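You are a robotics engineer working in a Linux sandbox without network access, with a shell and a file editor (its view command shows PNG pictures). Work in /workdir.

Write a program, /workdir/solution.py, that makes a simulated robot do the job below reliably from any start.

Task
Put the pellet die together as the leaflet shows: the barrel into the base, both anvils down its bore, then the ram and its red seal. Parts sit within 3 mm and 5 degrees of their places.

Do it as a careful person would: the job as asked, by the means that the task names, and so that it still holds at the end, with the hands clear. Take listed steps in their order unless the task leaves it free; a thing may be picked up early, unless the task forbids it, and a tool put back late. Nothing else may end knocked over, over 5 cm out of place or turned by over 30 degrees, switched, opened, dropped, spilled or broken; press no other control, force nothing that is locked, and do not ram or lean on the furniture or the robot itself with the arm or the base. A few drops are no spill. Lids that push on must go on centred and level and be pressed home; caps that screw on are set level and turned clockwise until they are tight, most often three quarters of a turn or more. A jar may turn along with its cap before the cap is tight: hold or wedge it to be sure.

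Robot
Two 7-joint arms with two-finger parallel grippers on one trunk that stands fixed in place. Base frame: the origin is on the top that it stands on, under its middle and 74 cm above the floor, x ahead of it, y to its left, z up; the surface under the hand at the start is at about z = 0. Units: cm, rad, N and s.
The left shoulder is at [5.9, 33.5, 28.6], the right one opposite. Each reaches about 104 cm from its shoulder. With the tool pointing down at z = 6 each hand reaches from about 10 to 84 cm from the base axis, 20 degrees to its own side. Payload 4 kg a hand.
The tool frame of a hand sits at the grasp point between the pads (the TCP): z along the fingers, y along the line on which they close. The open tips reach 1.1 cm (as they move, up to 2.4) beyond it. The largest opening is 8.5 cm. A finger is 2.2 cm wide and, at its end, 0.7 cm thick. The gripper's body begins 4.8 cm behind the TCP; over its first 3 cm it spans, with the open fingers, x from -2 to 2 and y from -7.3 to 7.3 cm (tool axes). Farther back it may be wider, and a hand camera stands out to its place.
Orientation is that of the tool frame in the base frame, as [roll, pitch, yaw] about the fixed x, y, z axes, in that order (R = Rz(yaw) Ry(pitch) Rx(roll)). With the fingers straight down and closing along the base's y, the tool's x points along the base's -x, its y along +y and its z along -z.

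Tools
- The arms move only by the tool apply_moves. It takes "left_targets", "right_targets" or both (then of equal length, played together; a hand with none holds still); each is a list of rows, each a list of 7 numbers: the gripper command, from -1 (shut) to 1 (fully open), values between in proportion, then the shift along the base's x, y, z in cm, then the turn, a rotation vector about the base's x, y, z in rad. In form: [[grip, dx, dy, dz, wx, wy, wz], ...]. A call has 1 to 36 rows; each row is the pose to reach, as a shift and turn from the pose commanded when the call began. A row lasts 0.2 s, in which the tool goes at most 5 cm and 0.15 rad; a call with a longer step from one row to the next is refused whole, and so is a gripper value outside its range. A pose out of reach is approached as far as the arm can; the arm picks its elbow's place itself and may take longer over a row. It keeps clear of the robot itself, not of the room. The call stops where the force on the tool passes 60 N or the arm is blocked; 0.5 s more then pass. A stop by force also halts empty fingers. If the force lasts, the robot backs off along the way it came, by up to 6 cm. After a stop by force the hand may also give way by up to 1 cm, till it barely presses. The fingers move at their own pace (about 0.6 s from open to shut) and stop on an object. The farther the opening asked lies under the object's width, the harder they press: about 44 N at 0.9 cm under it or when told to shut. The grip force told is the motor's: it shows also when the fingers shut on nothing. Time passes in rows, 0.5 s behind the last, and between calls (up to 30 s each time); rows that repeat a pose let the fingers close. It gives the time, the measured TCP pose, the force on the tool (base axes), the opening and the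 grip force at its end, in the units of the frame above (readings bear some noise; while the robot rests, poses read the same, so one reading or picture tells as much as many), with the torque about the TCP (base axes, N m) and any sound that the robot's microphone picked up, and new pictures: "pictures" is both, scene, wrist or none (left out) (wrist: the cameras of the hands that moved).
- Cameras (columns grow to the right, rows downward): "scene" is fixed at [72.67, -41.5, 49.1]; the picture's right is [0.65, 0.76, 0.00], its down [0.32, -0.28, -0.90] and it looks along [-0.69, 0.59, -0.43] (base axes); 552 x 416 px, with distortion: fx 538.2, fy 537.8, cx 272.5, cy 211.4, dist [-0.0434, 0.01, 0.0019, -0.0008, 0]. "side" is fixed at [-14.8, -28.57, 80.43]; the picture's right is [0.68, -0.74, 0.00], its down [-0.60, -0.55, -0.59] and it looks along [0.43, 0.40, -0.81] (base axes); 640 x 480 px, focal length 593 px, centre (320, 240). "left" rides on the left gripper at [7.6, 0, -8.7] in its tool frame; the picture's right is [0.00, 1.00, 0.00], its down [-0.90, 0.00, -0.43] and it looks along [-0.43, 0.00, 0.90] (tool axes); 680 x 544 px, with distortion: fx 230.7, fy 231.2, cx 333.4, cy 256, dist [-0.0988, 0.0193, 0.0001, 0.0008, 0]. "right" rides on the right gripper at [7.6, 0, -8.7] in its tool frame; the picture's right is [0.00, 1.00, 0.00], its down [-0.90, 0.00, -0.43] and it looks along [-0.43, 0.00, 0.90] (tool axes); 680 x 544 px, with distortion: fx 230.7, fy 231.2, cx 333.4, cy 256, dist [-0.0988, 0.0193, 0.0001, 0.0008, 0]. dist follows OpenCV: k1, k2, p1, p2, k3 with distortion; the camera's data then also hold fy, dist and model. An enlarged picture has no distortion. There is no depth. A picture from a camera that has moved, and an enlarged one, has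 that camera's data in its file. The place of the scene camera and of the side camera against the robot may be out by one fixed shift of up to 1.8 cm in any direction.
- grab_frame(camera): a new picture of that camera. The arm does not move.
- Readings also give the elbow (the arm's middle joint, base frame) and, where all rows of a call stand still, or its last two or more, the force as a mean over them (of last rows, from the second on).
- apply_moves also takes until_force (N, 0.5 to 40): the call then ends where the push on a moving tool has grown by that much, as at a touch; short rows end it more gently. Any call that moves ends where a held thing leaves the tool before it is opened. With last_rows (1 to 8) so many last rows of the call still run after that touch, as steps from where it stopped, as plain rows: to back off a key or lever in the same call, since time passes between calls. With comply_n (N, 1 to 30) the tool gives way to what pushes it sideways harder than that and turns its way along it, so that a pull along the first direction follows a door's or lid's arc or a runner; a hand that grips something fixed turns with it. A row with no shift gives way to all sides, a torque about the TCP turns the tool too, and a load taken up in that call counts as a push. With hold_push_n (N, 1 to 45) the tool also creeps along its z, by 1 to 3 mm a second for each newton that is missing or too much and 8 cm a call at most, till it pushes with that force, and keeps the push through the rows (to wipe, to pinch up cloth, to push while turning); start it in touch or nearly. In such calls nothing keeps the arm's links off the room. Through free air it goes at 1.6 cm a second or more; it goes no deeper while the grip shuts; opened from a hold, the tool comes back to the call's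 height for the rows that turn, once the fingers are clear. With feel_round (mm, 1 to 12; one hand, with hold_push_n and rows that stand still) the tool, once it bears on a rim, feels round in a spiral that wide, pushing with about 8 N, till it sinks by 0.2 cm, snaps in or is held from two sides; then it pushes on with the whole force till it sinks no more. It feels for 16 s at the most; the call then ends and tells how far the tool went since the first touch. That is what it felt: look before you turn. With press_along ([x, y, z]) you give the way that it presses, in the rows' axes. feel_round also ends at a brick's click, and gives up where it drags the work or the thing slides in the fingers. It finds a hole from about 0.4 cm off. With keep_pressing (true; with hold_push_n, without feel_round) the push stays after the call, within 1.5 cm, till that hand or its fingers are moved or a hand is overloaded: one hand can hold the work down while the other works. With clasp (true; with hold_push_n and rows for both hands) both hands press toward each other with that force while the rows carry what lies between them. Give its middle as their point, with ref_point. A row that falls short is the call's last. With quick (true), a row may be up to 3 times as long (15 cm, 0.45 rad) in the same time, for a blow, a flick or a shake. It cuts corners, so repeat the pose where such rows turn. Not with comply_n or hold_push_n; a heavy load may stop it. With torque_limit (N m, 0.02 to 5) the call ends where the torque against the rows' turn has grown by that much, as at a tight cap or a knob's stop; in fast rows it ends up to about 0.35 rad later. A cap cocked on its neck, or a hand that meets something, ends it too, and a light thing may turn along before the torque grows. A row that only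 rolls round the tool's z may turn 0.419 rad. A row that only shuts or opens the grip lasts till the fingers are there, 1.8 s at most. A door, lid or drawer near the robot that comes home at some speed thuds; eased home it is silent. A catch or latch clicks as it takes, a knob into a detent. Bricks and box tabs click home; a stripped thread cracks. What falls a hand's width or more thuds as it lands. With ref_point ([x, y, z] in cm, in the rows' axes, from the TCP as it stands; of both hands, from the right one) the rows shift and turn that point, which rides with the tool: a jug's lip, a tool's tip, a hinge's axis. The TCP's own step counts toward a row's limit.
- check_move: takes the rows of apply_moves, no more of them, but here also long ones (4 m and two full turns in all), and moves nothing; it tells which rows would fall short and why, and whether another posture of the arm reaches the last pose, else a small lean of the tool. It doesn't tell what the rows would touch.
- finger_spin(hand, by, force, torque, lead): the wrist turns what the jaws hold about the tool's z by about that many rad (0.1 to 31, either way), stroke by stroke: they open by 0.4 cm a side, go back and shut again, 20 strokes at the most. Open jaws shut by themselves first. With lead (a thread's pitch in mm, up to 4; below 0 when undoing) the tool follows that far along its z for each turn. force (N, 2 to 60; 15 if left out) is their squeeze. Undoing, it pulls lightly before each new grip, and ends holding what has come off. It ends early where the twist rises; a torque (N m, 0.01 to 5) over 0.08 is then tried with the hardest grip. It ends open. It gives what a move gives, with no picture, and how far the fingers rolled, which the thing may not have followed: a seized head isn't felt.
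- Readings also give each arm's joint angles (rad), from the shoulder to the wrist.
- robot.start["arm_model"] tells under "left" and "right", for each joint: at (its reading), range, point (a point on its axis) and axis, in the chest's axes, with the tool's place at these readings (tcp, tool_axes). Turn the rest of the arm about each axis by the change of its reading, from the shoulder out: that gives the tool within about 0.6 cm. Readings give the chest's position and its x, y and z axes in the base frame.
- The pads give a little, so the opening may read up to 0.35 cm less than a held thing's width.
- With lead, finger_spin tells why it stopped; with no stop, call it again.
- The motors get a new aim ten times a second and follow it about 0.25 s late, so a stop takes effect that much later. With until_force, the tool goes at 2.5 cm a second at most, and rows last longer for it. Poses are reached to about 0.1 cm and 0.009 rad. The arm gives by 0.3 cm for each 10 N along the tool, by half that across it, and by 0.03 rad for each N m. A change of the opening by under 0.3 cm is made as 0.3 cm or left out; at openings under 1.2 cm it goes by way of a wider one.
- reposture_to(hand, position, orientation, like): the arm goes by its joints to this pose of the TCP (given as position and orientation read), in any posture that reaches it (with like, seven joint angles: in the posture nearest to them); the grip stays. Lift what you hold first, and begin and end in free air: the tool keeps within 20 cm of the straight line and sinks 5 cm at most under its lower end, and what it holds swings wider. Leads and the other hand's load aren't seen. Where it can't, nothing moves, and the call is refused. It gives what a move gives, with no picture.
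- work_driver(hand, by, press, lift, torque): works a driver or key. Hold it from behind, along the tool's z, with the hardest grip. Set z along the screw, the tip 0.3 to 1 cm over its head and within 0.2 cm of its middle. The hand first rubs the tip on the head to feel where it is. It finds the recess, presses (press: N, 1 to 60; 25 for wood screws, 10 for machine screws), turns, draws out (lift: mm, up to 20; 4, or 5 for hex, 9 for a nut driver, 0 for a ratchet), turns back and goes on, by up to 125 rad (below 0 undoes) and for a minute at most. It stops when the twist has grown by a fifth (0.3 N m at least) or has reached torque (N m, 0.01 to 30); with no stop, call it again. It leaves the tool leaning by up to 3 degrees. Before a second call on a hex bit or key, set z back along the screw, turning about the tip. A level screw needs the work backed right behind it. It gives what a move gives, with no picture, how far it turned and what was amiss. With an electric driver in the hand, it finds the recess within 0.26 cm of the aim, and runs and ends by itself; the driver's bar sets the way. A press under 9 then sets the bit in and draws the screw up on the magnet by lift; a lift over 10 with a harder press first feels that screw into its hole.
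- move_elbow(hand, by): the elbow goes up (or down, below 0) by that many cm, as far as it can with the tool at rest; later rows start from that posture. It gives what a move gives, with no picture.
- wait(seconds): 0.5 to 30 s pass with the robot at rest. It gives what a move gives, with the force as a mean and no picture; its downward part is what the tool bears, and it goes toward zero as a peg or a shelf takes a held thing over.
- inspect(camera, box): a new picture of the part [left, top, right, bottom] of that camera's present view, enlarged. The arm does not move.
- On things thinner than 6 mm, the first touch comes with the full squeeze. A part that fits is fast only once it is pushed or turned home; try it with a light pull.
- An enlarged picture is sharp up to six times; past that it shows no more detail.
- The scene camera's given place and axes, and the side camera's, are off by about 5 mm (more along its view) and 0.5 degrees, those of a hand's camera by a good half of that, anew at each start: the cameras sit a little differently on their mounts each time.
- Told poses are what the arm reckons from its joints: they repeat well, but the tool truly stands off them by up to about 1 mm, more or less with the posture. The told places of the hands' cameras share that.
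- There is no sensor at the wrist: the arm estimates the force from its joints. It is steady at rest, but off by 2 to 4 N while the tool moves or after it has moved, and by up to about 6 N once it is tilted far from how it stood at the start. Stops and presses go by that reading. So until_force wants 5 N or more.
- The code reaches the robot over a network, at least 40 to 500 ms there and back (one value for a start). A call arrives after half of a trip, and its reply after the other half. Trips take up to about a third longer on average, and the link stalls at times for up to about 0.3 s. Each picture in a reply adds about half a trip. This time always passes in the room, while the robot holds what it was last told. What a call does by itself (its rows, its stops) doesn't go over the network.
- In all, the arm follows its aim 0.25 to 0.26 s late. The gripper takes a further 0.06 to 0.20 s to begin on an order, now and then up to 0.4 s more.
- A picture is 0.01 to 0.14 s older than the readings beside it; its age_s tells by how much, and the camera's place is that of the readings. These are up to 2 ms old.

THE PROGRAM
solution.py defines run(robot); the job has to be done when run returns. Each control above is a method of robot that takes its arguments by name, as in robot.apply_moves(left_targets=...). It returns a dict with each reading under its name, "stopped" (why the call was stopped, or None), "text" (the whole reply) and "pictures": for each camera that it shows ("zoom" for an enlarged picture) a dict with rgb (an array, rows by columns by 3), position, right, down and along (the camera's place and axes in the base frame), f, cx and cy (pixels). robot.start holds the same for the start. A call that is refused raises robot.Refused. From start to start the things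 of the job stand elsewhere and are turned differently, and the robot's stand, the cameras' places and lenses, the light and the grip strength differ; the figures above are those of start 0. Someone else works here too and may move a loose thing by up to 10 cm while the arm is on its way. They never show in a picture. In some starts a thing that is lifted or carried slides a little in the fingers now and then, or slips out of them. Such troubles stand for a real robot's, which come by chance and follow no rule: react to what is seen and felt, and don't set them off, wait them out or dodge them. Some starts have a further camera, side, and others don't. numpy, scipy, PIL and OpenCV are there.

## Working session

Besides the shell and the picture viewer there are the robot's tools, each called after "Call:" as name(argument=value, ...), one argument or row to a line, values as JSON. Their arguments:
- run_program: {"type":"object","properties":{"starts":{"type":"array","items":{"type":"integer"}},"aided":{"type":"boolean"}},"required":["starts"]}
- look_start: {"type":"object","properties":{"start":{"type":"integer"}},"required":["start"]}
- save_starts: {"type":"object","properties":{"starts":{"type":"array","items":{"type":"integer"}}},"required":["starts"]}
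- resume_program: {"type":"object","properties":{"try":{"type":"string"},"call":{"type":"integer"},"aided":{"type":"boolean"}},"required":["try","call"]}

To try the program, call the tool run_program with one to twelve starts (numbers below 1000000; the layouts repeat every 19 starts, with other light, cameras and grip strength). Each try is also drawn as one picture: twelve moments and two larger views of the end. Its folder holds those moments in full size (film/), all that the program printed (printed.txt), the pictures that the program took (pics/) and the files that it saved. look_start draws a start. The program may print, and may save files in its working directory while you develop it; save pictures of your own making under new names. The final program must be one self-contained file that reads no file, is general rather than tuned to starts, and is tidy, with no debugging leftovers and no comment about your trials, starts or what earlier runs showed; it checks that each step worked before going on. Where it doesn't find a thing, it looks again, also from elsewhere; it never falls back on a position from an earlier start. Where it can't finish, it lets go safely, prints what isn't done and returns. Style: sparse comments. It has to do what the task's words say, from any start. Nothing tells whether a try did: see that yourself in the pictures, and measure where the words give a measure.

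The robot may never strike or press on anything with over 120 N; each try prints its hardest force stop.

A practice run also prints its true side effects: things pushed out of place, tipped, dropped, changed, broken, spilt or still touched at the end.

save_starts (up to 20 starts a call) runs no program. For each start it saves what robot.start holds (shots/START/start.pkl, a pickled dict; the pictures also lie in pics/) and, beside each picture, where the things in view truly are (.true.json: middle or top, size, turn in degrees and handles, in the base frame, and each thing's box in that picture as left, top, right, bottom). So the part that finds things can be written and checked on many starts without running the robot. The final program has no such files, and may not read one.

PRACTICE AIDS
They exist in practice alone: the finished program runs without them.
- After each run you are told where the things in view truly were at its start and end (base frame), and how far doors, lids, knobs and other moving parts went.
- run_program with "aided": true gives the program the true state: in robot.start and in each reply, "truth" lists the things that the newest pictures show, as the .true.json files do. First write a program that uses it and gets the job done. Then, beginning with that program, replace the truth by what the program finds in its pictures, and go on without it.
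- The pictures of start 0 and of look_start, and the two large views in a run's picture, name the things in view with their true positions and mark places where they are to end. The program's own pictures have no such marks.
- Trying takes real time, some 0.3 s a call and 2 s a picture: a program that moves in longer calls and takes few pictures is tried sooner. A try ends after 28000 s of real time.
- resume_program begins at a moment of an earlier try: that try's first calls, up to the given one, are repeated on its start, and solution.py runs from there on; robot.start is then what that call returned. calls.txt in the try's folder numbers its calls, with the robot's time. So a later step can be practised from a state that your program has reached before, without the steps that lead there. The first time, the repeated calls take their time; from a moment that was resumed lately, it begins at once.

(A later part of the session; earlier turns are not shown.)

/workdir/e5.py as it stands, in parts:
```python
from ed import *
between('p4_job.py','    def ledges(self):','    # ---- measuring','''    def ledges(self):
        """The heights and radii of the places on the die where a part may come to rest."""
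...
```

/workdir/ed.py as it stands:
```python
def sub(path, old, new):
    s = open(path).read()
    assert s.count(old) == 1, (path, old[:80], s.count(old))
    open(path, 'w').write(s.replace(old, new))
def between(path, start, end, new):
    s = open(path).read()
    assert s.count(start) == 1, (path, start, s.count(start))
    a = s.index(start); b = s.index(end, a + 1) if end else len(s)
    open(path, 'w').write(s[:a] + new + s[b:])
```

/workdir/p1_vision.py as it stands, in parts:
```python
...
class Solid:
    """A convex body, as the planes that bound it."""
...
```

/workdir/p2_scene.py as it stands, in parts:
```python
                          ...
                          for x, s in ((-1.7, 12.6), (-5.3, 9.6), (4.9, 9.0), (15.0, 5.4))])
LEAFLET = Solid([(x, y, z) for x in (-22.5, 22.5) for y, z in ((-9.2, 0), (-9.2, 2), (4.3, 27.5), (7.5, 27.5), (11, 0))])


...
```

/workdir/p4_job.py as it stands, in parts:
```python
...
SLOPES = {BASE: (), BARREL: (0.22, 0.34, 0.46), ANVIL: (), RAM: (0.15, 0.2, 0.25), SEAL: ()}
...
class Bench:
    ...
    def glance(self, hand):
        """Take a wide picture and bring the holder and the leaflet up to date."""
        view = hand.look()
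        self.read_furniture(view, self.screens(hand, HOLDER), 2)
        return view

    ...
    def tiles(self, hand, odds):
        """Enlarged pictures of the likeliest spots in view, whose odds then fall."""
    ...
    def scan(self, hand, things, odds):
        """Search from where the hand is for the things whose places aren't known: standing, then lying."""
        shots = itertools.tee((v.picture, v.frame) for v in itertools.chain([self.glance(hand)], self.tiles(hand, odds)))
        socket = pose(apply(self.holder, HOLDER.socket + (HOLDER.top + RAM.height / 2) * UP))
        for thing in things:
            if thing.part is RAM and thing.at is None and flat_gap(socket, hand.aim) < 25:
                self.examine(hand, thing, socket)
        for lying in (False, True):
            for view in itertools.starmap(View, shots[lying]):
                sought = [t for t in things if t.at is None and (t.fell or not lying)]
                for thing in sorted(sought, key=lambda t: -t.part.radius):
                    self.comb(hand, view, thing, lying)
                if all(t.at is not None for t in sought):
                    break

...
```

```bash
cd /workdir && python3 - <<'E'
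from ed import *
sub('p2_scene.py','LEAFLET = Solid([(x, y, z) for x in (-22.5, 22.5) for y, z in ((-9.2, 0), (-9.2, 2), (4.3, 27.5), (7.5, 27.5), (11, 0))])',
'''LEAFLET = Solid([(x, y, z) for x in (-22.5, 22.5)
                 for y, z in ((-9.2, 0), (-9.2, 2), (4.3, 27.5), (7.5, 27.5), (11, 0))])''')
sub('p4_job.py','''        shots = itertools.tee((v.picture, v.frame) for v in itertools.chain([self.glance(hand)], self.tiles(hand, odds)))
''','''        views = itertools.chain([self.glance(hand)], self.tiles(hand, odds))
        shots = itertools.tee((view.picture, view.frame) for view in views)
''')
E
for s in 51:82 58:460 57:1197 55:244; do r=${s%:*}; t=${s#*:}; echo $r; awk -v t=$t '$2>=t-2 && $2<=t+9' runs/026_start$r/calls.txt | tr '\n' ';'; echo; done; python3 mkresume.py runs/026_start51 41 0 fell
```

```text
51
41 80.0 s apply_moves;42 81.8 s apply_moves;43 82.5 s check_move;44 84.8 s apply_moves;45 86.8 s apply_moves;46 87.2 s grab_frame;
58
219 458.4 s apply_moves;220 460.3 s apply_moves;221 460.7 s inspect;222 461.7 s inspect;223 465.0 s check_move;224 466.4 s apply_moves;225 467.6 s apply_moves;226 468.0 s grab_frame;
57
378 1195.4 s apply_moves;379 1197.0 s apply_moves;380 1197.5 s check_move;381 1199.8 s apply_moves;382 1201.7 s apply_moves;383 1202.0 s grab_frame;384 1203.1 s inspect;
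55
126 244.1 s apply_moves;127 246.4 s check_move;128 247.9 s apply_moves;129 252.1 s apply_moves;
2027 solution.py
```

Call:
resume_program(
  try="026_start51",
  call=45,
  aided=true,
)

```text
start 51: the program ran to its end; ended at 421 s after 178 calls; force stops 0; side effects: none; picture: runs/027_start51/film.png
truly, at the start (base frame, cm): die base middle [47.7, -3.1, 1.2], turned 34.0 degrees; die barrel middle [51.4, 5.3, 2.4], turned -85.0 degrees; die anvil middle [53.4, 11.0, 1.3], turned -132.0 degrees; die anvil middle [64.1, 11.9, 1.3], turned -77.0 degrees; die ram middle [60.8, 20.0, 3.7], turned 40.0 degrees; ram seal middle [60.1, 13.7, 1.3], turned 104.0 degrees; pellet die leaflet middle [22.8, 19.0, 13.3], turned 37.0 degrees; die parts holder middle [57.8, 14.3, 1.2], turned 40.0 degrees; lens wipe box middle [43.9, 63.6, 3.5], turned 38.0 degrees
truly, at the end (base frame, cm): die base middle [47.7, -3.2, 1.2], turned 34.0 degrees; die barrel middle [48.3, -4.0, 3.6], turned -122.0 degrees; die anvil middle [48.3, -4.0, 2.1], turned -135.0 degrees; die anvil middle [48.3, -4.0, 3.1], turned -100.0 degrees; die ram middle [48.3, -4.0, 6.5], turned 12.0 degrees; ram seal middle [48.4, -4.0, 6.1], turned 89.0 degrees; lens wipe box middle [43.9, 63.6, 3.5], turned 38.0 degrees
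174  421s real 497 s, cpu 76 s, 263 MB
```

```bash
cd /workdir && ls && cat build.sh && wc -l p*.py
```

```text
__pycache__
bak
build.sh
dev.py
ds.py
e1.py
e2.py
e3.py
e4.py
e5.py
ed.py
lg.py
mkresume.py
mock.py
mont.py
ov.py
p1_vision.py
p2_scene.py
p3_arms.py
p4_job.py
p5_work.py
pics
runs
shots
sm.py
sol.py
solution.py
start0
t.py
t1.py
t2.py
t3.py
t4.py
t5.py
t6.py
t7.py
t8.py
t9.py
t_cal2.py
t_comb.py
t_ex.py
t_ex2.py
t_ex3.py
t_ex4.py
t_held.py
t_ly.py
t_plan.py
t_rank.py
t_red.py
tail_dev.py
v
vis.py
#!/bin/bash
# build.sh dev [drops e.g. 0,1,3,4] | final
cd /workdir
if [ "$1" = final ]; then cat p[1-9]_*.py | grep -v '#DBG' > solution.py
else cat p[1-9]_*.py tail_dev.py | sed "s/^DROPS = .*/DROPS = [$2]/" > solution.py; fi
cat p[1-9]_*.py tail_dev.py > sol.py
python3 -c "import ast;ast.parse(open('solution.py').read())" && wc -l solution.py
  551 p1_vision.py
   68 p2_scene.py
  330 p3_arms.py
  348 p4_job.py
  624 p5_work.py
 1921 total
```

```bash
cd /workdir && cat p1_vision.py p2_scene.py
```

```text
"""Assemble the pellet die: barrel into the base, two anvils, the ram, then the red seal.

Units are cm, rad and N. A pose is a 4x4 matrix; a part's axis is its pose's z.
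"""
import itertools
from contextlib import suppress
from dataclasses import dataclass, field
from functools import cached_property, lru_cache

import cv2
import numpy as np
from numpy.lib.stride_tricks import sliding_window_view
from scipy.spatial import ConvexHull
from scipy.spatial.transform import Rotation

X, Y, UP = np.eye(3)


# ---------------------------------------------------------------- geometry

def unit(v):
    return v / np.maximum(np.linalg.norm(v, axis=-1, keepdims=True), 1e-9)


def wrap(angle):
    return (angle + np.pi) % (2 * np.pi) - np.pi


def heading(angle):
    return np.array([np.cos(angle), np.sin(angle), 0.0])


def bearing(v):
    return np.arctan2(v[1], v[0])


def pose(position=(0, 0, 0), turn=(0, 0, 0)):
    m = np.eye(4)
    m[:3, :3] = cv2.Rodrigues(np.array(turn, float))[0]
    m[:3, 3] = position
    return m


def along(position, axis):
    """The pose at `position` whose z is `axis`."""
    cross = np.cross(UP, axis)
    hinge = unit(cross) if cross.any() else X
    return pose(position, hinge * np.arctan2(np.linalg.norm(cross), axis[2]))


def shifted(m, by):
    m = m.copy()
    m[:3, 3] += by
    return m


def apply(m, points):
    return np.asarray(points) @ m[:3, :3].T + m[:3, 3]


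def turn_between(a, b):
    return Rotation.from_matrix(b[:3, :3] @ a[:3, :3].T).as_rotvec()


def swing_between(a, b):
    return np.linalg.norm(turn_between(a, b))


def gap(a, b):
    return np.linalg.norm(a[:3, 3] - b[:3, 3])


def flat_gap(a, b):
    return np.linalg.norm(a[:2, 3] - b[:2, 3])


def tilt(m):
    return np.arccos(min(abs(m[2, 2]), 1))


def upward(m):
    return m[:3, 2] * (np.sign(m[2, 2]) or 1)


def circle(n):
    angle = np.arange(n) * 2 * np.pi / n
    return np.column_stack([np.cos(angle), np.sin(angle), np.zeros(n)])


def segments(pairs, spacing):
    """Points and tangents along straight edges."""
    points, tangents = [], []
    for a, b in np.asarray(pairs, float):
        n = max(2, int(np.linalg.norm(b - a) / spacing))
        points.append(a + np.outer((np.arange(n) + 0.5) / n, b - a))
        tangents.append(np.tile(unit(b - a), (n, 1)))
    return np.vstack(points), np.vstack(tangents)


def joined(edge_sets):
    return tuple(np.vstack(column) for column in zip(*edge_sets))


class Solid:
    """A convex body, as the planes that bound it."""

    def __init__(self, corners):
        self.corners = np.asarray(corners, float)
        self.hull = ConvexHull(self.corners)
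        self.planes = np.unique(self.hull.equations.round(5), axis=0)
        self.low, self.high = self.corners.min(0), self.corners.max(0)

    def placed(self, at):
        return Solid(apply(at, self.corners))

    def distance(self, points):
        return (points @ self.planes[:, :3].T + self.planes[:, 3]).max(-1)

    def hides(self, eye, points):
        start = self.planes[:, :3] @ eye + self.planes[:, 3]
        end = points @ self.planes[:, :3].T + self.planes[:, 3]
        cut = start / np.where(start == end, 1e-9, start - end)
        enter = np.where(start > 0, np.where(end < 0, cut, np.inf), 0).max(-1)
        leave = np.where((start <= 0) & (end > 0), cut, 1).min(-1)
        return enter < leave

    def wires(self, spacing):
        pairs = {tuple(sorted(p)) for face in self.hull.simplices for p in itertools.combinations(face, 2)}
        inner, _ = segments(self.corners[sorted(pairs)], spacing)
        return np.vstack([self.corners[self.hull.vertices], inner])


def grid(*ranges):
    return list(itertools.product(*ranges))


def box(*ranges):
    return Solid(grid(*ranges))


def rod(a, b, radius, sides=16):
    a, b = np.array(a, float), np.array(b, float)
    ring = apply(along(a, unit(b - a)), radius * circle(sides))
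    return Solid(np.vstack([ring, ring + b - a]))


def hidden_by(solids, eye, points):
    hidden = np.zeros(len(points), bool)
    for solid in solids:
        hidden |= solid.hides(eye, points)
    return hidden


def clearances(points, solids, limit):
    """The least distance from the points to each solid, up to `limit`."""
    low, high = points.min(0) - limit, points.max(0) + limit
    return np.array([min(limit, s.distance(points).min()) if np.all((s.high > low) & (s.low < high)) else limit
                     for s in solids])


# ---------------------------------------------------------------- shapes

@dataclass(eq=False)
class Part:
    """A turned part, with its origin in its middle."""
    name: str
    radius: float
    height: float
    chamfer: float
    bore: float = 0.0
    bore_chamfer: float = 0.0
    bands: tuple = ()

    @cached_property
    def solid(self):
        end = (self.height / 2 - 0.02) * UP
        return rod(-end, end, self.radius - 0.02)

    @cached_property
    def flank(self):
        heights = np.linspace(-self.height / 2, self.height / 2, 17)
        return np.array([self.radius * way + z * UP for way, z in grid(circle(24), heights)])

    @property
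    def extent(self):
        return np.hypot(self.radius, self.height / 2)

    def middle_height(self, lean):
        return self.radius * np.sin(lean) + self.height / 2 * np.cos(lean)

    def edges(self, eye, n=48):
        """Points and tangents of the rims and flanks that are seen from `eye`."""
        r, h, c, k = self.radius, self.height / 2, self.chamfer, self.bore_chamfer
        out = circle(n)
        around = out[:, [1, 0, 2]] * [-1, 1, 0]
        rims = [(r, z, [(1, 0)]) for z in self.bands]
        for s in (1, -1):
            rims += [(r - c, s * h, [(0, s), (1, s)]), (r, s * (h - c), [(1, 0), (1, s)])]
            if self.bore and s * eye[2] > h:
                rims += [(self.bore + k, s * h, [(0, s)]), (self.bore, s * (h - k), [(-1, s)])]
        edges = []
        for radius, z, faces in rims:
            seen = np.any([a * (out @ eye - radius) + b * (eye[2] - z) > 0 for a, b in faces], 0)
            edges.append((radius * out[seen] + z * UP, around[seen]))
        reach = np.hypot(*eye[:2])
        if reach > 1.5 * r:
            count = np.clip(self.height * reach / np.linalg.norm(eye) * n / (2 * np.pi * r), 2, n / 2)
            feet = [r * heading(bearing(eye) + s * np.arccos(r / reach)) for s in (1, -1)]
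            edges.append(segments([(f - (h - c) * UP, f + (h - c) * UP) for f in feet], self.height / count))
        return joined(edges)


BASE = Part("base", 3.6, 2.4, 0.045, 2.03, 0.12)
BARREL = Part("barrel", 2.0, 4.0, 0.055, 0.665, 0.12, bands=(-0.245, 0.15))
ANVIL = Part("anvil", 0.65, 1.0, 0.05)
RAM = Part("ram", 0.65, 5.8, 0.1)
SEAL = Part("seal", 1.3, 1.0, 0.05, 0.675, 0.1)


class Squeezed:
    """A soft part that is pressed oval, by the share `loss` along the direction `across`."""

    def __init__(self, part, across, loss):
        sideways = np.cross(across, UP)
        self.part = part
        self.stretch = np.eye(3) - loss * np.outer(across, across) + 0.012 * np.outer(sideways, sideways)

    def edges(self, eye, n=48):
        return tuple(a @ self.stretch for a in self.part.edges(eye, n))


class Polished:
    """A steel part seen from the side, with the streaks that run along its flank."""

    def __init__(self, part):
        self.part = part

    def edges(self, eye, n=48):
        end = (self.part.height / 2 - 0.1) * UP
        feet = [self.part.radius * heading(bearing(eye) + a) for a in np.linspace(-1.1, 1.1, 6)]
        streaks = segments([(f - end, f + end) for f in feet], 10 * self.part.radius / n)
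        return joined([self.part.edges(eye, n), streaks])


class Stack:
    """Parts on one axis, each with the height of its middle over the stack's origin."""

    def __init__(self, layers):
        self.layers = layers

    def edges(self, eye, n=48):
        edges = []
        for i, (part, z) in enumerate(self.layers):
            points, tangents = part.edges(eye - z * UP, n)
            points = points + z * UP
            shown = np.ones(len(points), bool)
            for other, level in self.layers[:i] + self.layers[i + 1:]:
                shown &= ~other.solid.hides(eye - level * UP, points - level * UP)
            edges.append((points[shown], tangents[shown]))
        return joined(edges)


class Holder:
    """The blue plate with the ram's socket; its origin is on the table."""
    half, top = np.array([9.0, 6.0]), 0.8
    socket, socket_radius, socket_top = np.array([6.0, 2.5, 0.0]), 1.4, 2.4

    def edges(self, eye, n=48):
        plate = [(x * self.half[0], y * self.half[1], self.top) for x, y in ((1, 1), (-1, 1), (-1, -1), (1, -1))]
        label = [((-4, y, self.top), (4, y, self.top)) for y in (-5.8, -4.75)]
        out = circle(n // 2)
        rim = self.socket + self.socket_radius * out + self.socket_top * UP
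        return joined([segments(list(zip(plate, plate[1:] + plate[:1])) + label, 30 / n), (rim, np.cross(UP, out))])

    def rim(self, at, point):
        """How far the point lies beyond the plate's rim, and the way that leads out from the plate there."""
        local = apply(np.linalg.inv(at), point)[:2]
        beyond = np.abs(local) - self.half
        way = unit(np.maximum(beyond, 0) + 1e-6 * (beyond == beyond.max()))
        return beyond @ way, at[:3, :2] @ (way * np.sign(local))

    def headroom(self, at, points):
        """The least height over the plate of those points that lie well within its rim."""
        local = apply(np.linalg.inv(at), points)
        return np.min(local[np.all(np.abs(local[:, :2]) < self.half - 0.25, 1), 2], initial=np.inf) - self.top

    def on_label(self, at, points):
        local = apply(np.linalg.inv(at), points)
        return (np.abs(local[:, 0]) < 4.8) & (np.abs(local[:, 1] + 5.3) < 1)

    def solids(self, at):
        plate = box(*[(-h, h) for h in self.half], (0, self.top - 0.02))
        socket = rod(self.socket, self.socket + self.socket_top * UP, self.socket_radius)
        return plate.placed(at), socket.placed(at)


HOLDER = Holder()
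PAD_HALF, PAD_LENGTH, PAD_CORNER, PAD_RUBBER, PAD_THICKNESS = 1.1, 3.75, 0.5, 0.158, 0.66


def tip_reach(width):
    """How far the finger tips stand beyond the TCP."""
    return np.interp(width, [0, 1.3, 2.6, 4, 5, 6, 7.3, 8.5], [2.42, 2.44, 2.39, 2.25, 2.09, 1.89, 1.53, 1.09])


class Pads:
    """The finger pads in the tool's frame."""

    def __init__(self, width):
        self.width = width

    def edges(self, eye, n=48):
        half, r, tip = PAD_HALF, PAD_CORNER, tip_reach(self.width)
        root, pairs = tip - PAD_LENGTH, []
        centre = np.array([half - r, 0, tip - r])
        sight = unit((centre - eye) * [1, 0, 1])
        crown = centre + r * np.array([sight[2], 0, -sight[0]])
        for s in (1, -1):
            face, seam, back = (s * (self.width / 2 + d) for d in (0, PAD_RUBBER, PAD_THICKNESS))
            pairs += [((half, y, root + 0.1), (half, y, tip - r - 0.1)) for y in (seam, back)]
            pairs += [((half, seam, root), (half, back, root)),
                      ((-half, face, root + 1.2), (-half, face, tip - r - 0.1)),
                      ((half - r - 0.1, face, tip), (r + 0.1 - half, face, tip)),
                      (crown + (face + s * 0.1) * Y, crown + (back - s * 0.1) * Y)]
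        return joined(segments([p], np.linalg.norm(np.subtract(*p)) * 4 / n) for p in pairs)


# ---------------------------------------------------------------- pictures

class View:
    """A picture with its camera model; `frame` has the axes right, down and along."""

    def __init__(self, picture, frame=None):
        self.picture, self.rgb = picture, picture["rgb"]
        if frame is None:
            frame = np.eye(4)
            frame[:3] = np.column_stack([picture[k] for k in ("right", "down", "along", "position")])
        self.frame, self.eye = frame, frame[:3, 3]
        self.f = np.array([picture["f"], picture.get("fy", picture["f"])])
        self.centre = np.array([picture["cx"], picture["cy"]]) - 0.5
        self.dist = np.asarray(picture.get("dist", np.zeros(5)), float)
        self.size = np.array(self.rgb.shape[1::-1])

    @lru_cache(maxsize=3)
    def shrunk(self, factor):
        size = np.rint(self.size * min(factor, 1)).astype(int)
        ratio = size / self.size
        (f, fy), (cx, cy) = self.f * ratio, (self.centre + 0.5) * ratio
        rgb = cv2.resize(self.rgb, size.tolist(), interpolation=cv2.INTER_AREA)
        return View(dict(rgb=rgb, f=f, fy=fy, cx=cx, cy=cy, dist=self.dist), self.frame)

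    def project(self, points):
        local = (np.asarray(points) - self.eye) @ self.frame[:3, :3]
        xy = local[..., :2] / np.maximum(local[..., 2:], 1e-3)
        r2 = np.minimum(np.sum(xy ** 2, -1, keepdims=True), 9)
        k1, k2, p1, p2 = self.dist[:4]
        skew = 2 * xy * (xy @ [p2, p1])[..., None] + r2 * [p2, p1]
        return (xy * (1 + k1 * r2 + k2 * r2 ** 2) + skew) * self.f + self.centre

    def on_plane(self, pixels, z):
        xy = (np.asarray(pixels, float).reshape(-1, 1, 2) - self.centre) / self.f
        xy = cv2.undistortPoints(xy, np.eye(3), self.dist).reshape(-1, 2)
        rays = np.column_stack([xy, np.ones(len(xy))]) @ self.frame[:3, :3].T
        return self.eye + rays * ((z - self.eye[2]) / np.minimum(rays[:, 2:], -1e-3))

    def inside(self, pixels, margin=2):
        return np.all((pixels >= margin) & (pixels < self.size - 1 - margin), -1)

    def scale(self, point):
        """Pixels for each cm at `point`."""
        return self.f[0] / max((point - self.eye) @ self.frame[:3, 2], 1.0)

    def trace(self, points, tangents):
        pixels = self.project(points)
        t = unit(self.project(points + 0.01 * tangents) - pixels)
        return pixels, t[:, ::-1] * [1, -1]

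    @property
    def channels(self):
        return cv2.split(cv2.GaussianBlur(self.rgb.astype(np.float32), (0, 0), 0.7))

    @cached_property
    def redness(self):
        r, g, b = self.channels
        return (r - g) / (r + g + 20) * (r > b)

    @cached_property
    def warmth(self):
        r, _, b = self.channels
        return (r - b) / (r + b + 20)

    def sample(self, image, points):
        pixels = np.clip(self.project(points), 0, self.size - 1).astype(int)
        return image[pixels[..., 1], pixels[..., 0]]

    @cached_property
    def tone(self):
        return cv2.GaussianBlur(22 * np.sqrt(self.rgb.astype(np.float32) + 8), (0, 0), 0.9)

    @cached_property
    def gradients(self):
        gx = cv2.Sobel(self.tone, cv2.CV_32F, 1, 0, scale=1 / 8)
        gy = cv2.Sobel(self.tone, cv2.CV_32F, 0, 1, scale=1 / 8)
        return (gx * gx).mean(2), (gy * gy).mean(2), (gx * gy).mean(2)

    @cached_property
    def grain(self):
        xx, yy, _ = self.gradients
        return max(1.0, 3 * float(np.sqrt(np.percentile((xx + yy)[::3, ::3], 35))))

    @cached_property
    def directions(self):
        """Edge directions as doubled angles, weighted by a strength that saturates."""
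        xx, yy, xy = self.gradients
        return (xx - yy + 2j * xy).astype(np.complex64) / (xx + yy + self.grain ** 2)

    def alignment(self, pixels, normals):
        """How well the picture's edges at these pixels run across the normals, from -1 to 1."""
        u, v = np.clip(np.rint(pixels), 0, self.size - 1).astype(int).T
        return (self.directions[v, u] * (normals @ [1, -1j]) ** 2).real

    def streak_way(self, point, radius):
        """The level direction in which the streaks round `point` run."""
        ways = circle(120)[:60]
        patch = point + radius * np.vstack([k * circle(12) for k in (0.3, 0.6, 1)])
        return max(ways, key=lambda way: self.alignment(*self.trace(patch, way)).mean())

    def edge_offsets(self, pixels, normals, window):
        """For each point, the offset along its normal to the likeliest edge, and its weight."""
        steps = np.arange(-int(window) - 2, int(window) + 3)
        profile = 0
        for side in (-1.5, 0, 1.5):
            at = (pixels + side * normals[:, ::-1] * [1, -1])[:, None] + steps[:, None] * normals[:, None]
            profile = profile + cv2.remap(self.tone, at.astype(np.float32), None, cv2.INTER_LINEAR,
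                                          borderMode=cv2.BORDER_REPLICATE) / 3
        slope = np.sqrt(np.mean((profile[:, 2:] - profile[:, :-2]) ** 2, 2)) / 2
        before, here, after = slope[:, :-2], slope[:, 1:-1], slope[:, 2:]
        offset = steps[2:-2] + 0.5 * (before - after) / np.minimum(before - 2 * here + after, -1e-6)
        strength = ((here > before) & (here >= after)) * here ** 2 / (here ** 2 + (2 * self.grain) ** 2)
        best = np.argmax(strength * np.exp(-1.5 * (offset / window) ** 2), 1)[:, None]
        return np.take_along_axis(offset, best, 1)[:, 0], np.take_along_axis(strength, best, 1)[:, 0]


def visible_edges(view, shape, at, screens=(), n=48):
    """The shape's edge points in the picture, but for those behind the solids in `screens`."""
    points, tangents = shape.edges(apply(np.linalg.inv(at), view.eye), n)
    points, tangents = apply(at, points), tangents @ at[:3, :3].T
    pixels, normals = view.trace(points, tangents)
    keep = view.inside(pixels) & ~hidden_by(screens, view.eye, points)
    return points[keep], pixels[keep], normals[keep]


def share_in_view(view, shape, at, screens=()):
    return len(visible_edges(view, shape, at, screens)[0]) / len(shape.edges(apply(np.linalg.inv(at), view.eye))[0])


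def agreement(view, shape, at, screens=(), lacking=1.0):
    """The share of the shape's edges that the picture shows; `lacking` is the most it gets with one side missing."""
    points, pixels, normals = visible_edges(view, shape, at, screens)
    if len(points) < 40:
        return 0.0
    offset, strength = view.edge_offsets(pixels, normals, 2)
    aligned = view.alignment(pixels + np.clip(offset, -2, 2)[:, None] * normals, normals)
    shown = np.maximum(aligned, 0) ** 2 * (strength > 0) * np.exp(-(offset / 1.5) ** 2)
    outward = normals * np.sign(np.sum(normals * (pixels - view.project(at[:3, 3])), 1))[:, None]
    sides = [outward @ side[:2] > 0.7 for side in circle(12) if lacking < 1]
    return float(min([shown.mean()] + [lacking + 2 * shown[side].mean() for side in sides if side.sum() > 4]))


def sheen(view, part, at):
    """How well the streaks on a polished flank run along the part, and end where it ends."""
    facing, end = bearing(apply(np.linalg.inv(at), view.eye)), part.height / 2
    flank = [part.radius * heading(facing + a) for a in np.linspace(-1, 1, 21)]
    if part.radius > 1:
        view = view.shrunk(1 / np.ceil(part.radius * view.scale(at[:3, 3]) / 35))

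    def streaks(heights):
        return view.alignment(*view.trace(apply(at, [f + z * UP for f, z in grid(flank, heights)]), at[:3, 2])).mean()

    beyond = end + np.linspace(0.2, 0.7, 4)
    return streaks(end * np.array([-0.7, -0.35, 0.35, 0.7])) - max(0, streaks(beyond), streaks(-beyond))


def fit(view, shape, guess, sigma, window=8, screens=(), prior=None, axes=np.eye(3)):
    """Lay the shape's edges on the picture's; `sigma` is the prior's spread along and about `axes`."""
    prior = guess if prior is None else prior
    sigma, at = np.asarray(sigma, float), guess.copy()
    for w in np.geomspace(max(window, 2), 2, 7):
        points, pixels, normals = visible_edges(view, shape, at, screens, 72)
        if len(points) < 20:
            break
        offset, strength = view.edge_offsets(pixels, normals, w)
        motions = [np.broadcast_to(a, points.shape) for a in axes.T]
        motions += [np.cross(a, points - at[:3, 3]) for a in axes.T]
        jac = np.sum((view.project(points + 1e-3 * np.array(motions)) - pixels) * normals, 2).T / 1e-3
        away = np.r_[(at[:3, 3] - prior[:3, 3]) @ axes, turn_between(prior, at) @ axes]
        step = np.zeros(6)
        for spread in (w, w / 2, w / 3):
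            weight = strength / (1 + ((offset - jac @ step) / spread) ** 2) ** 2 / (2 * w) ** 2
            normal = jac.T @ (jac * weight[:, None]) + np.diag(sigma ** -2)
            step = np.linalg.solve(normal, jac.T @ (weight * offset) - away / sigma ** 2)
        at[:3, :3] = pose(turn=axes @ step[3:])[:3, :3] @ at[:3, :3]
        at[:3, 3] += axes @ step[:3]
    return at, agreement(view, shape, at, screens)


def best_fit(view, shape, guesses, sigma, window=8, **options):
    return max((fit(view, shape, guess, sigma, window, **options) for guess in guesses), key=lambda r: r[1])


def nudged(at, step, axes=(X, Y)):
    return [at] + [shifted(at, s * step * axis) for axis in axes for s in (1, -1)]


def search(view, shape, rests, wanted, part, count):
    """The poses at which the shape, of about the part's size, best matches the picture.

    Each of `rests` is a way in which the shape may stand at the origin; `wanted` tells
    for an array of positions whether they are to be tried.
    """
    pixels_per_cm = max(5, 12 / part.radius)
    small = view.shrunk(pixels_per_cm / view.scale(view.on_plane(view.size / 2, 0)[0]))
    bins, pad, cell = 12, 64, int(np.clip(0.14 * small.f[0], 12, 90))
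    turns = np.exp(-2j * np.pi * np.arange(bins) / bins).astype(np.complex64)
    match = (small.directions * turns[:, None, None]).real
    match = np.pad(match * np.abs(match), ((0, 0), (pad, pad + cell), (pad, pad + cell)))
    windows = sliding_window_view(match, (cell, cell), axis=(1, 2))
    found = []
    for corner in map(np.array, grid(*(range(0, n, cell) for n in small.size))):
        middle = corner + cell // 2
        probes = corner + cell * np.array(grid(*[np.linspace(0, 1, 4)] * 2))
        if not wanted(small.on_plane(probes, rests[0][2, 3])).any():
            continue
        for rest in rests:
            at = rest.copy()
            at[:3, 3] = small.on_plane(middle, rest[2, 3])[0]
            points, tangents = shape.edges(apply(np.linalg.inv(at), small.eye), 28)
            pixels, normals = small.trace(apply(at, points), tangents @ at[:3, :3].T)
            u, v = (np.clip(np.rint(pixels - middle), -pad, pad).astype(int) + corner + pad).T
            k = np.rint(np.angle(normals @ [1, 1j]) * bins / np.pi).astype(int) % bins
            _, once = np.unique((u // 3) * 4096 + v // 3, return_index=True)
            scores = windows[k[once], v[once], u[once]].mean(0)
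            peaks = (scores == cv2.dilate(scores, np.ones((9, 9)))) & (scores > 0.15)
            found += [(scores[row, col], corner + (col, row), rest) for row, col in np.argwhere(peaks)]
    poses = []
    for _, pixel, rest in sorted(found, key=lambda f: -f[0])[:60 * count]:
        at = rest.copy()
        at[:3, 3] = small.on_plane(pixel, rest[2, 3])[0]
        if len(poses) < count and sum(gap(at, p) < 8 / pixels_per_cm for p in poses) < 2 and wanted(at[None, :3, 3])[0]:
            poses.append(at)
    return poses


# ---------------------------------------------------------------- leaflet, nipple and holder

LEAFLET_SLOPE = np.array([0, 0.5, 0.866])
LEAFLET_MARKS = np.array([(x, -9.65, 0) + s * LEAFLET_SLOPE
                          for x, s in ((-1.7, 12.6), (-5.3, 9.6), (4.9, 9.0), (15.0, 5.4))])
LEAFLET = Solid([(x, y, z) for x in (-22.5, 22.5)
                 for y, z in ((-9.2, 0), (-9.2, 2), (4.3, 27.5), (7.5, 27.5), (11, 0))])


def find_leaflet(view):
    """The leaflet's pose from the red seals printed on it, and how well they match."""
    _, _, stats, blobs = cv2.connectedComponentsWithStats((view.redness > 0.27).astype(np.uint8))
    areas, blobs = stats[1:, cv2.CC_STAT_AREA], blobs[1:]
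    best = None, 0.0
    if not 3 <= len(blobs) < 400:
        return best
    spots = []
    for mark in LEAFLET_MARKS:
        points = view.on_plane(blobs, mark[2])
        sizes = areas / np.array([view.scale(p) for p in points]) ** 2
        spots.append(np.vstack([points[(sizes > 0.6) & (sizes < 9) & (areas > 4)], [1e3, 1e3, 0]]))
    for a, b in itertools.combinations(range(len(spots)), 2):
        span = LEAFLET_MARKS[b] - LEAFLET_MARKS[a]
        for p, q in grid(spots[a][:-1], spots[b][:-1]):
            if abs(np.linalg.norm(q - p) - np.linalg.norm(span)) > 1.2:
                continue
            at = pose(turn=(bearing(q - p) - bearing(span)) * UP)
            at[:3, 3] = (p + q) / 2 - apply(at, LEAFLET_MARKS[a] + span / 2)
            misses = [np.linalg.norm(s - m, axis=1).min() for s, m in zip(spots, apply(at, LEAFLET_MARKS))]
            score = sum(max(0, 1 - (miss / 1.3) ** 2) for miss in misses)
            in_front = (apply(np.linalg.inv(at), view.eye) - LEAFLET_MARKS[0]) @ np.cross(X, LEAFLET_SLOPE) > 0
            if in_front and score > best[1]:
                best = at, score
    return best


def find_nipple(view, at):
    """The direction in which the brass nipple stands out of the base, or None."""
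    brass, ways = (view.warmth > 0.25) & (view.redness < 0.27), circle(72)
    rings = at[:3, 3] + [ways * radius + z * UP for radius, z in grid(np.arange(3.9, 5.5, 0.3), (-0.2, 0.1))]
    counts = (view.sample(brass, rings) & view.inside(view.project(rings))).sum(0)
    return ways[np.argmax(counts)] if counts.max() >= 4 else None


def fit_holder(view, guess, screens, spread=0.5):
    sigma = [2 * spread, 2 * spread, 0.05, 0.002, 0.002, spread / 6]
    return fit(view, HOLDER, guess, sigma, spread * view.scale(guess[:3, 3]), screens)


def find_holder(view, screens):
    """The pose of the blue plate, and how well its edges match."""
    blue, best = -view.warmth, (None, 0.0)
    for level in np.clip(np.median(blue), -0.06, 0.06) + np.array([0.06, 0.1, 0.15]):
        mask = cv2.morphologyEx((blue > level).astype(np.uint8), cv2.MORPH_OPEN, np.ones((3, 3)))
        for outline in cv2.findContours(mask, cv2.RETR_EXTERNAL, cv2.CHAIN_APPROX_SIMPLE)[0]:
            if cv2.contourArea(outline) < 600:
                continue
            (x, y), sides, angle = cv2.minAreaRect(view.on_plane(outline, HOLDER.top)[:, :2].astype(np.float32))
            if np.abs(np.sort(sides)[::-1] - 2 * HOLDER.half).max() > 3 or np.hypot(x, y) > 100:
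                continue
            yaw = np.radians(angle) + (np.pi / 2 if sides[0] < sides[1] else 0)
            for turn in (yaw, yaw + np.pi):
                at, score = fit_holder(view, pose((x, y, 0), turn * UP), screens, 1.0)
                if score > best[1]:
                    best = at, score
    return best
```

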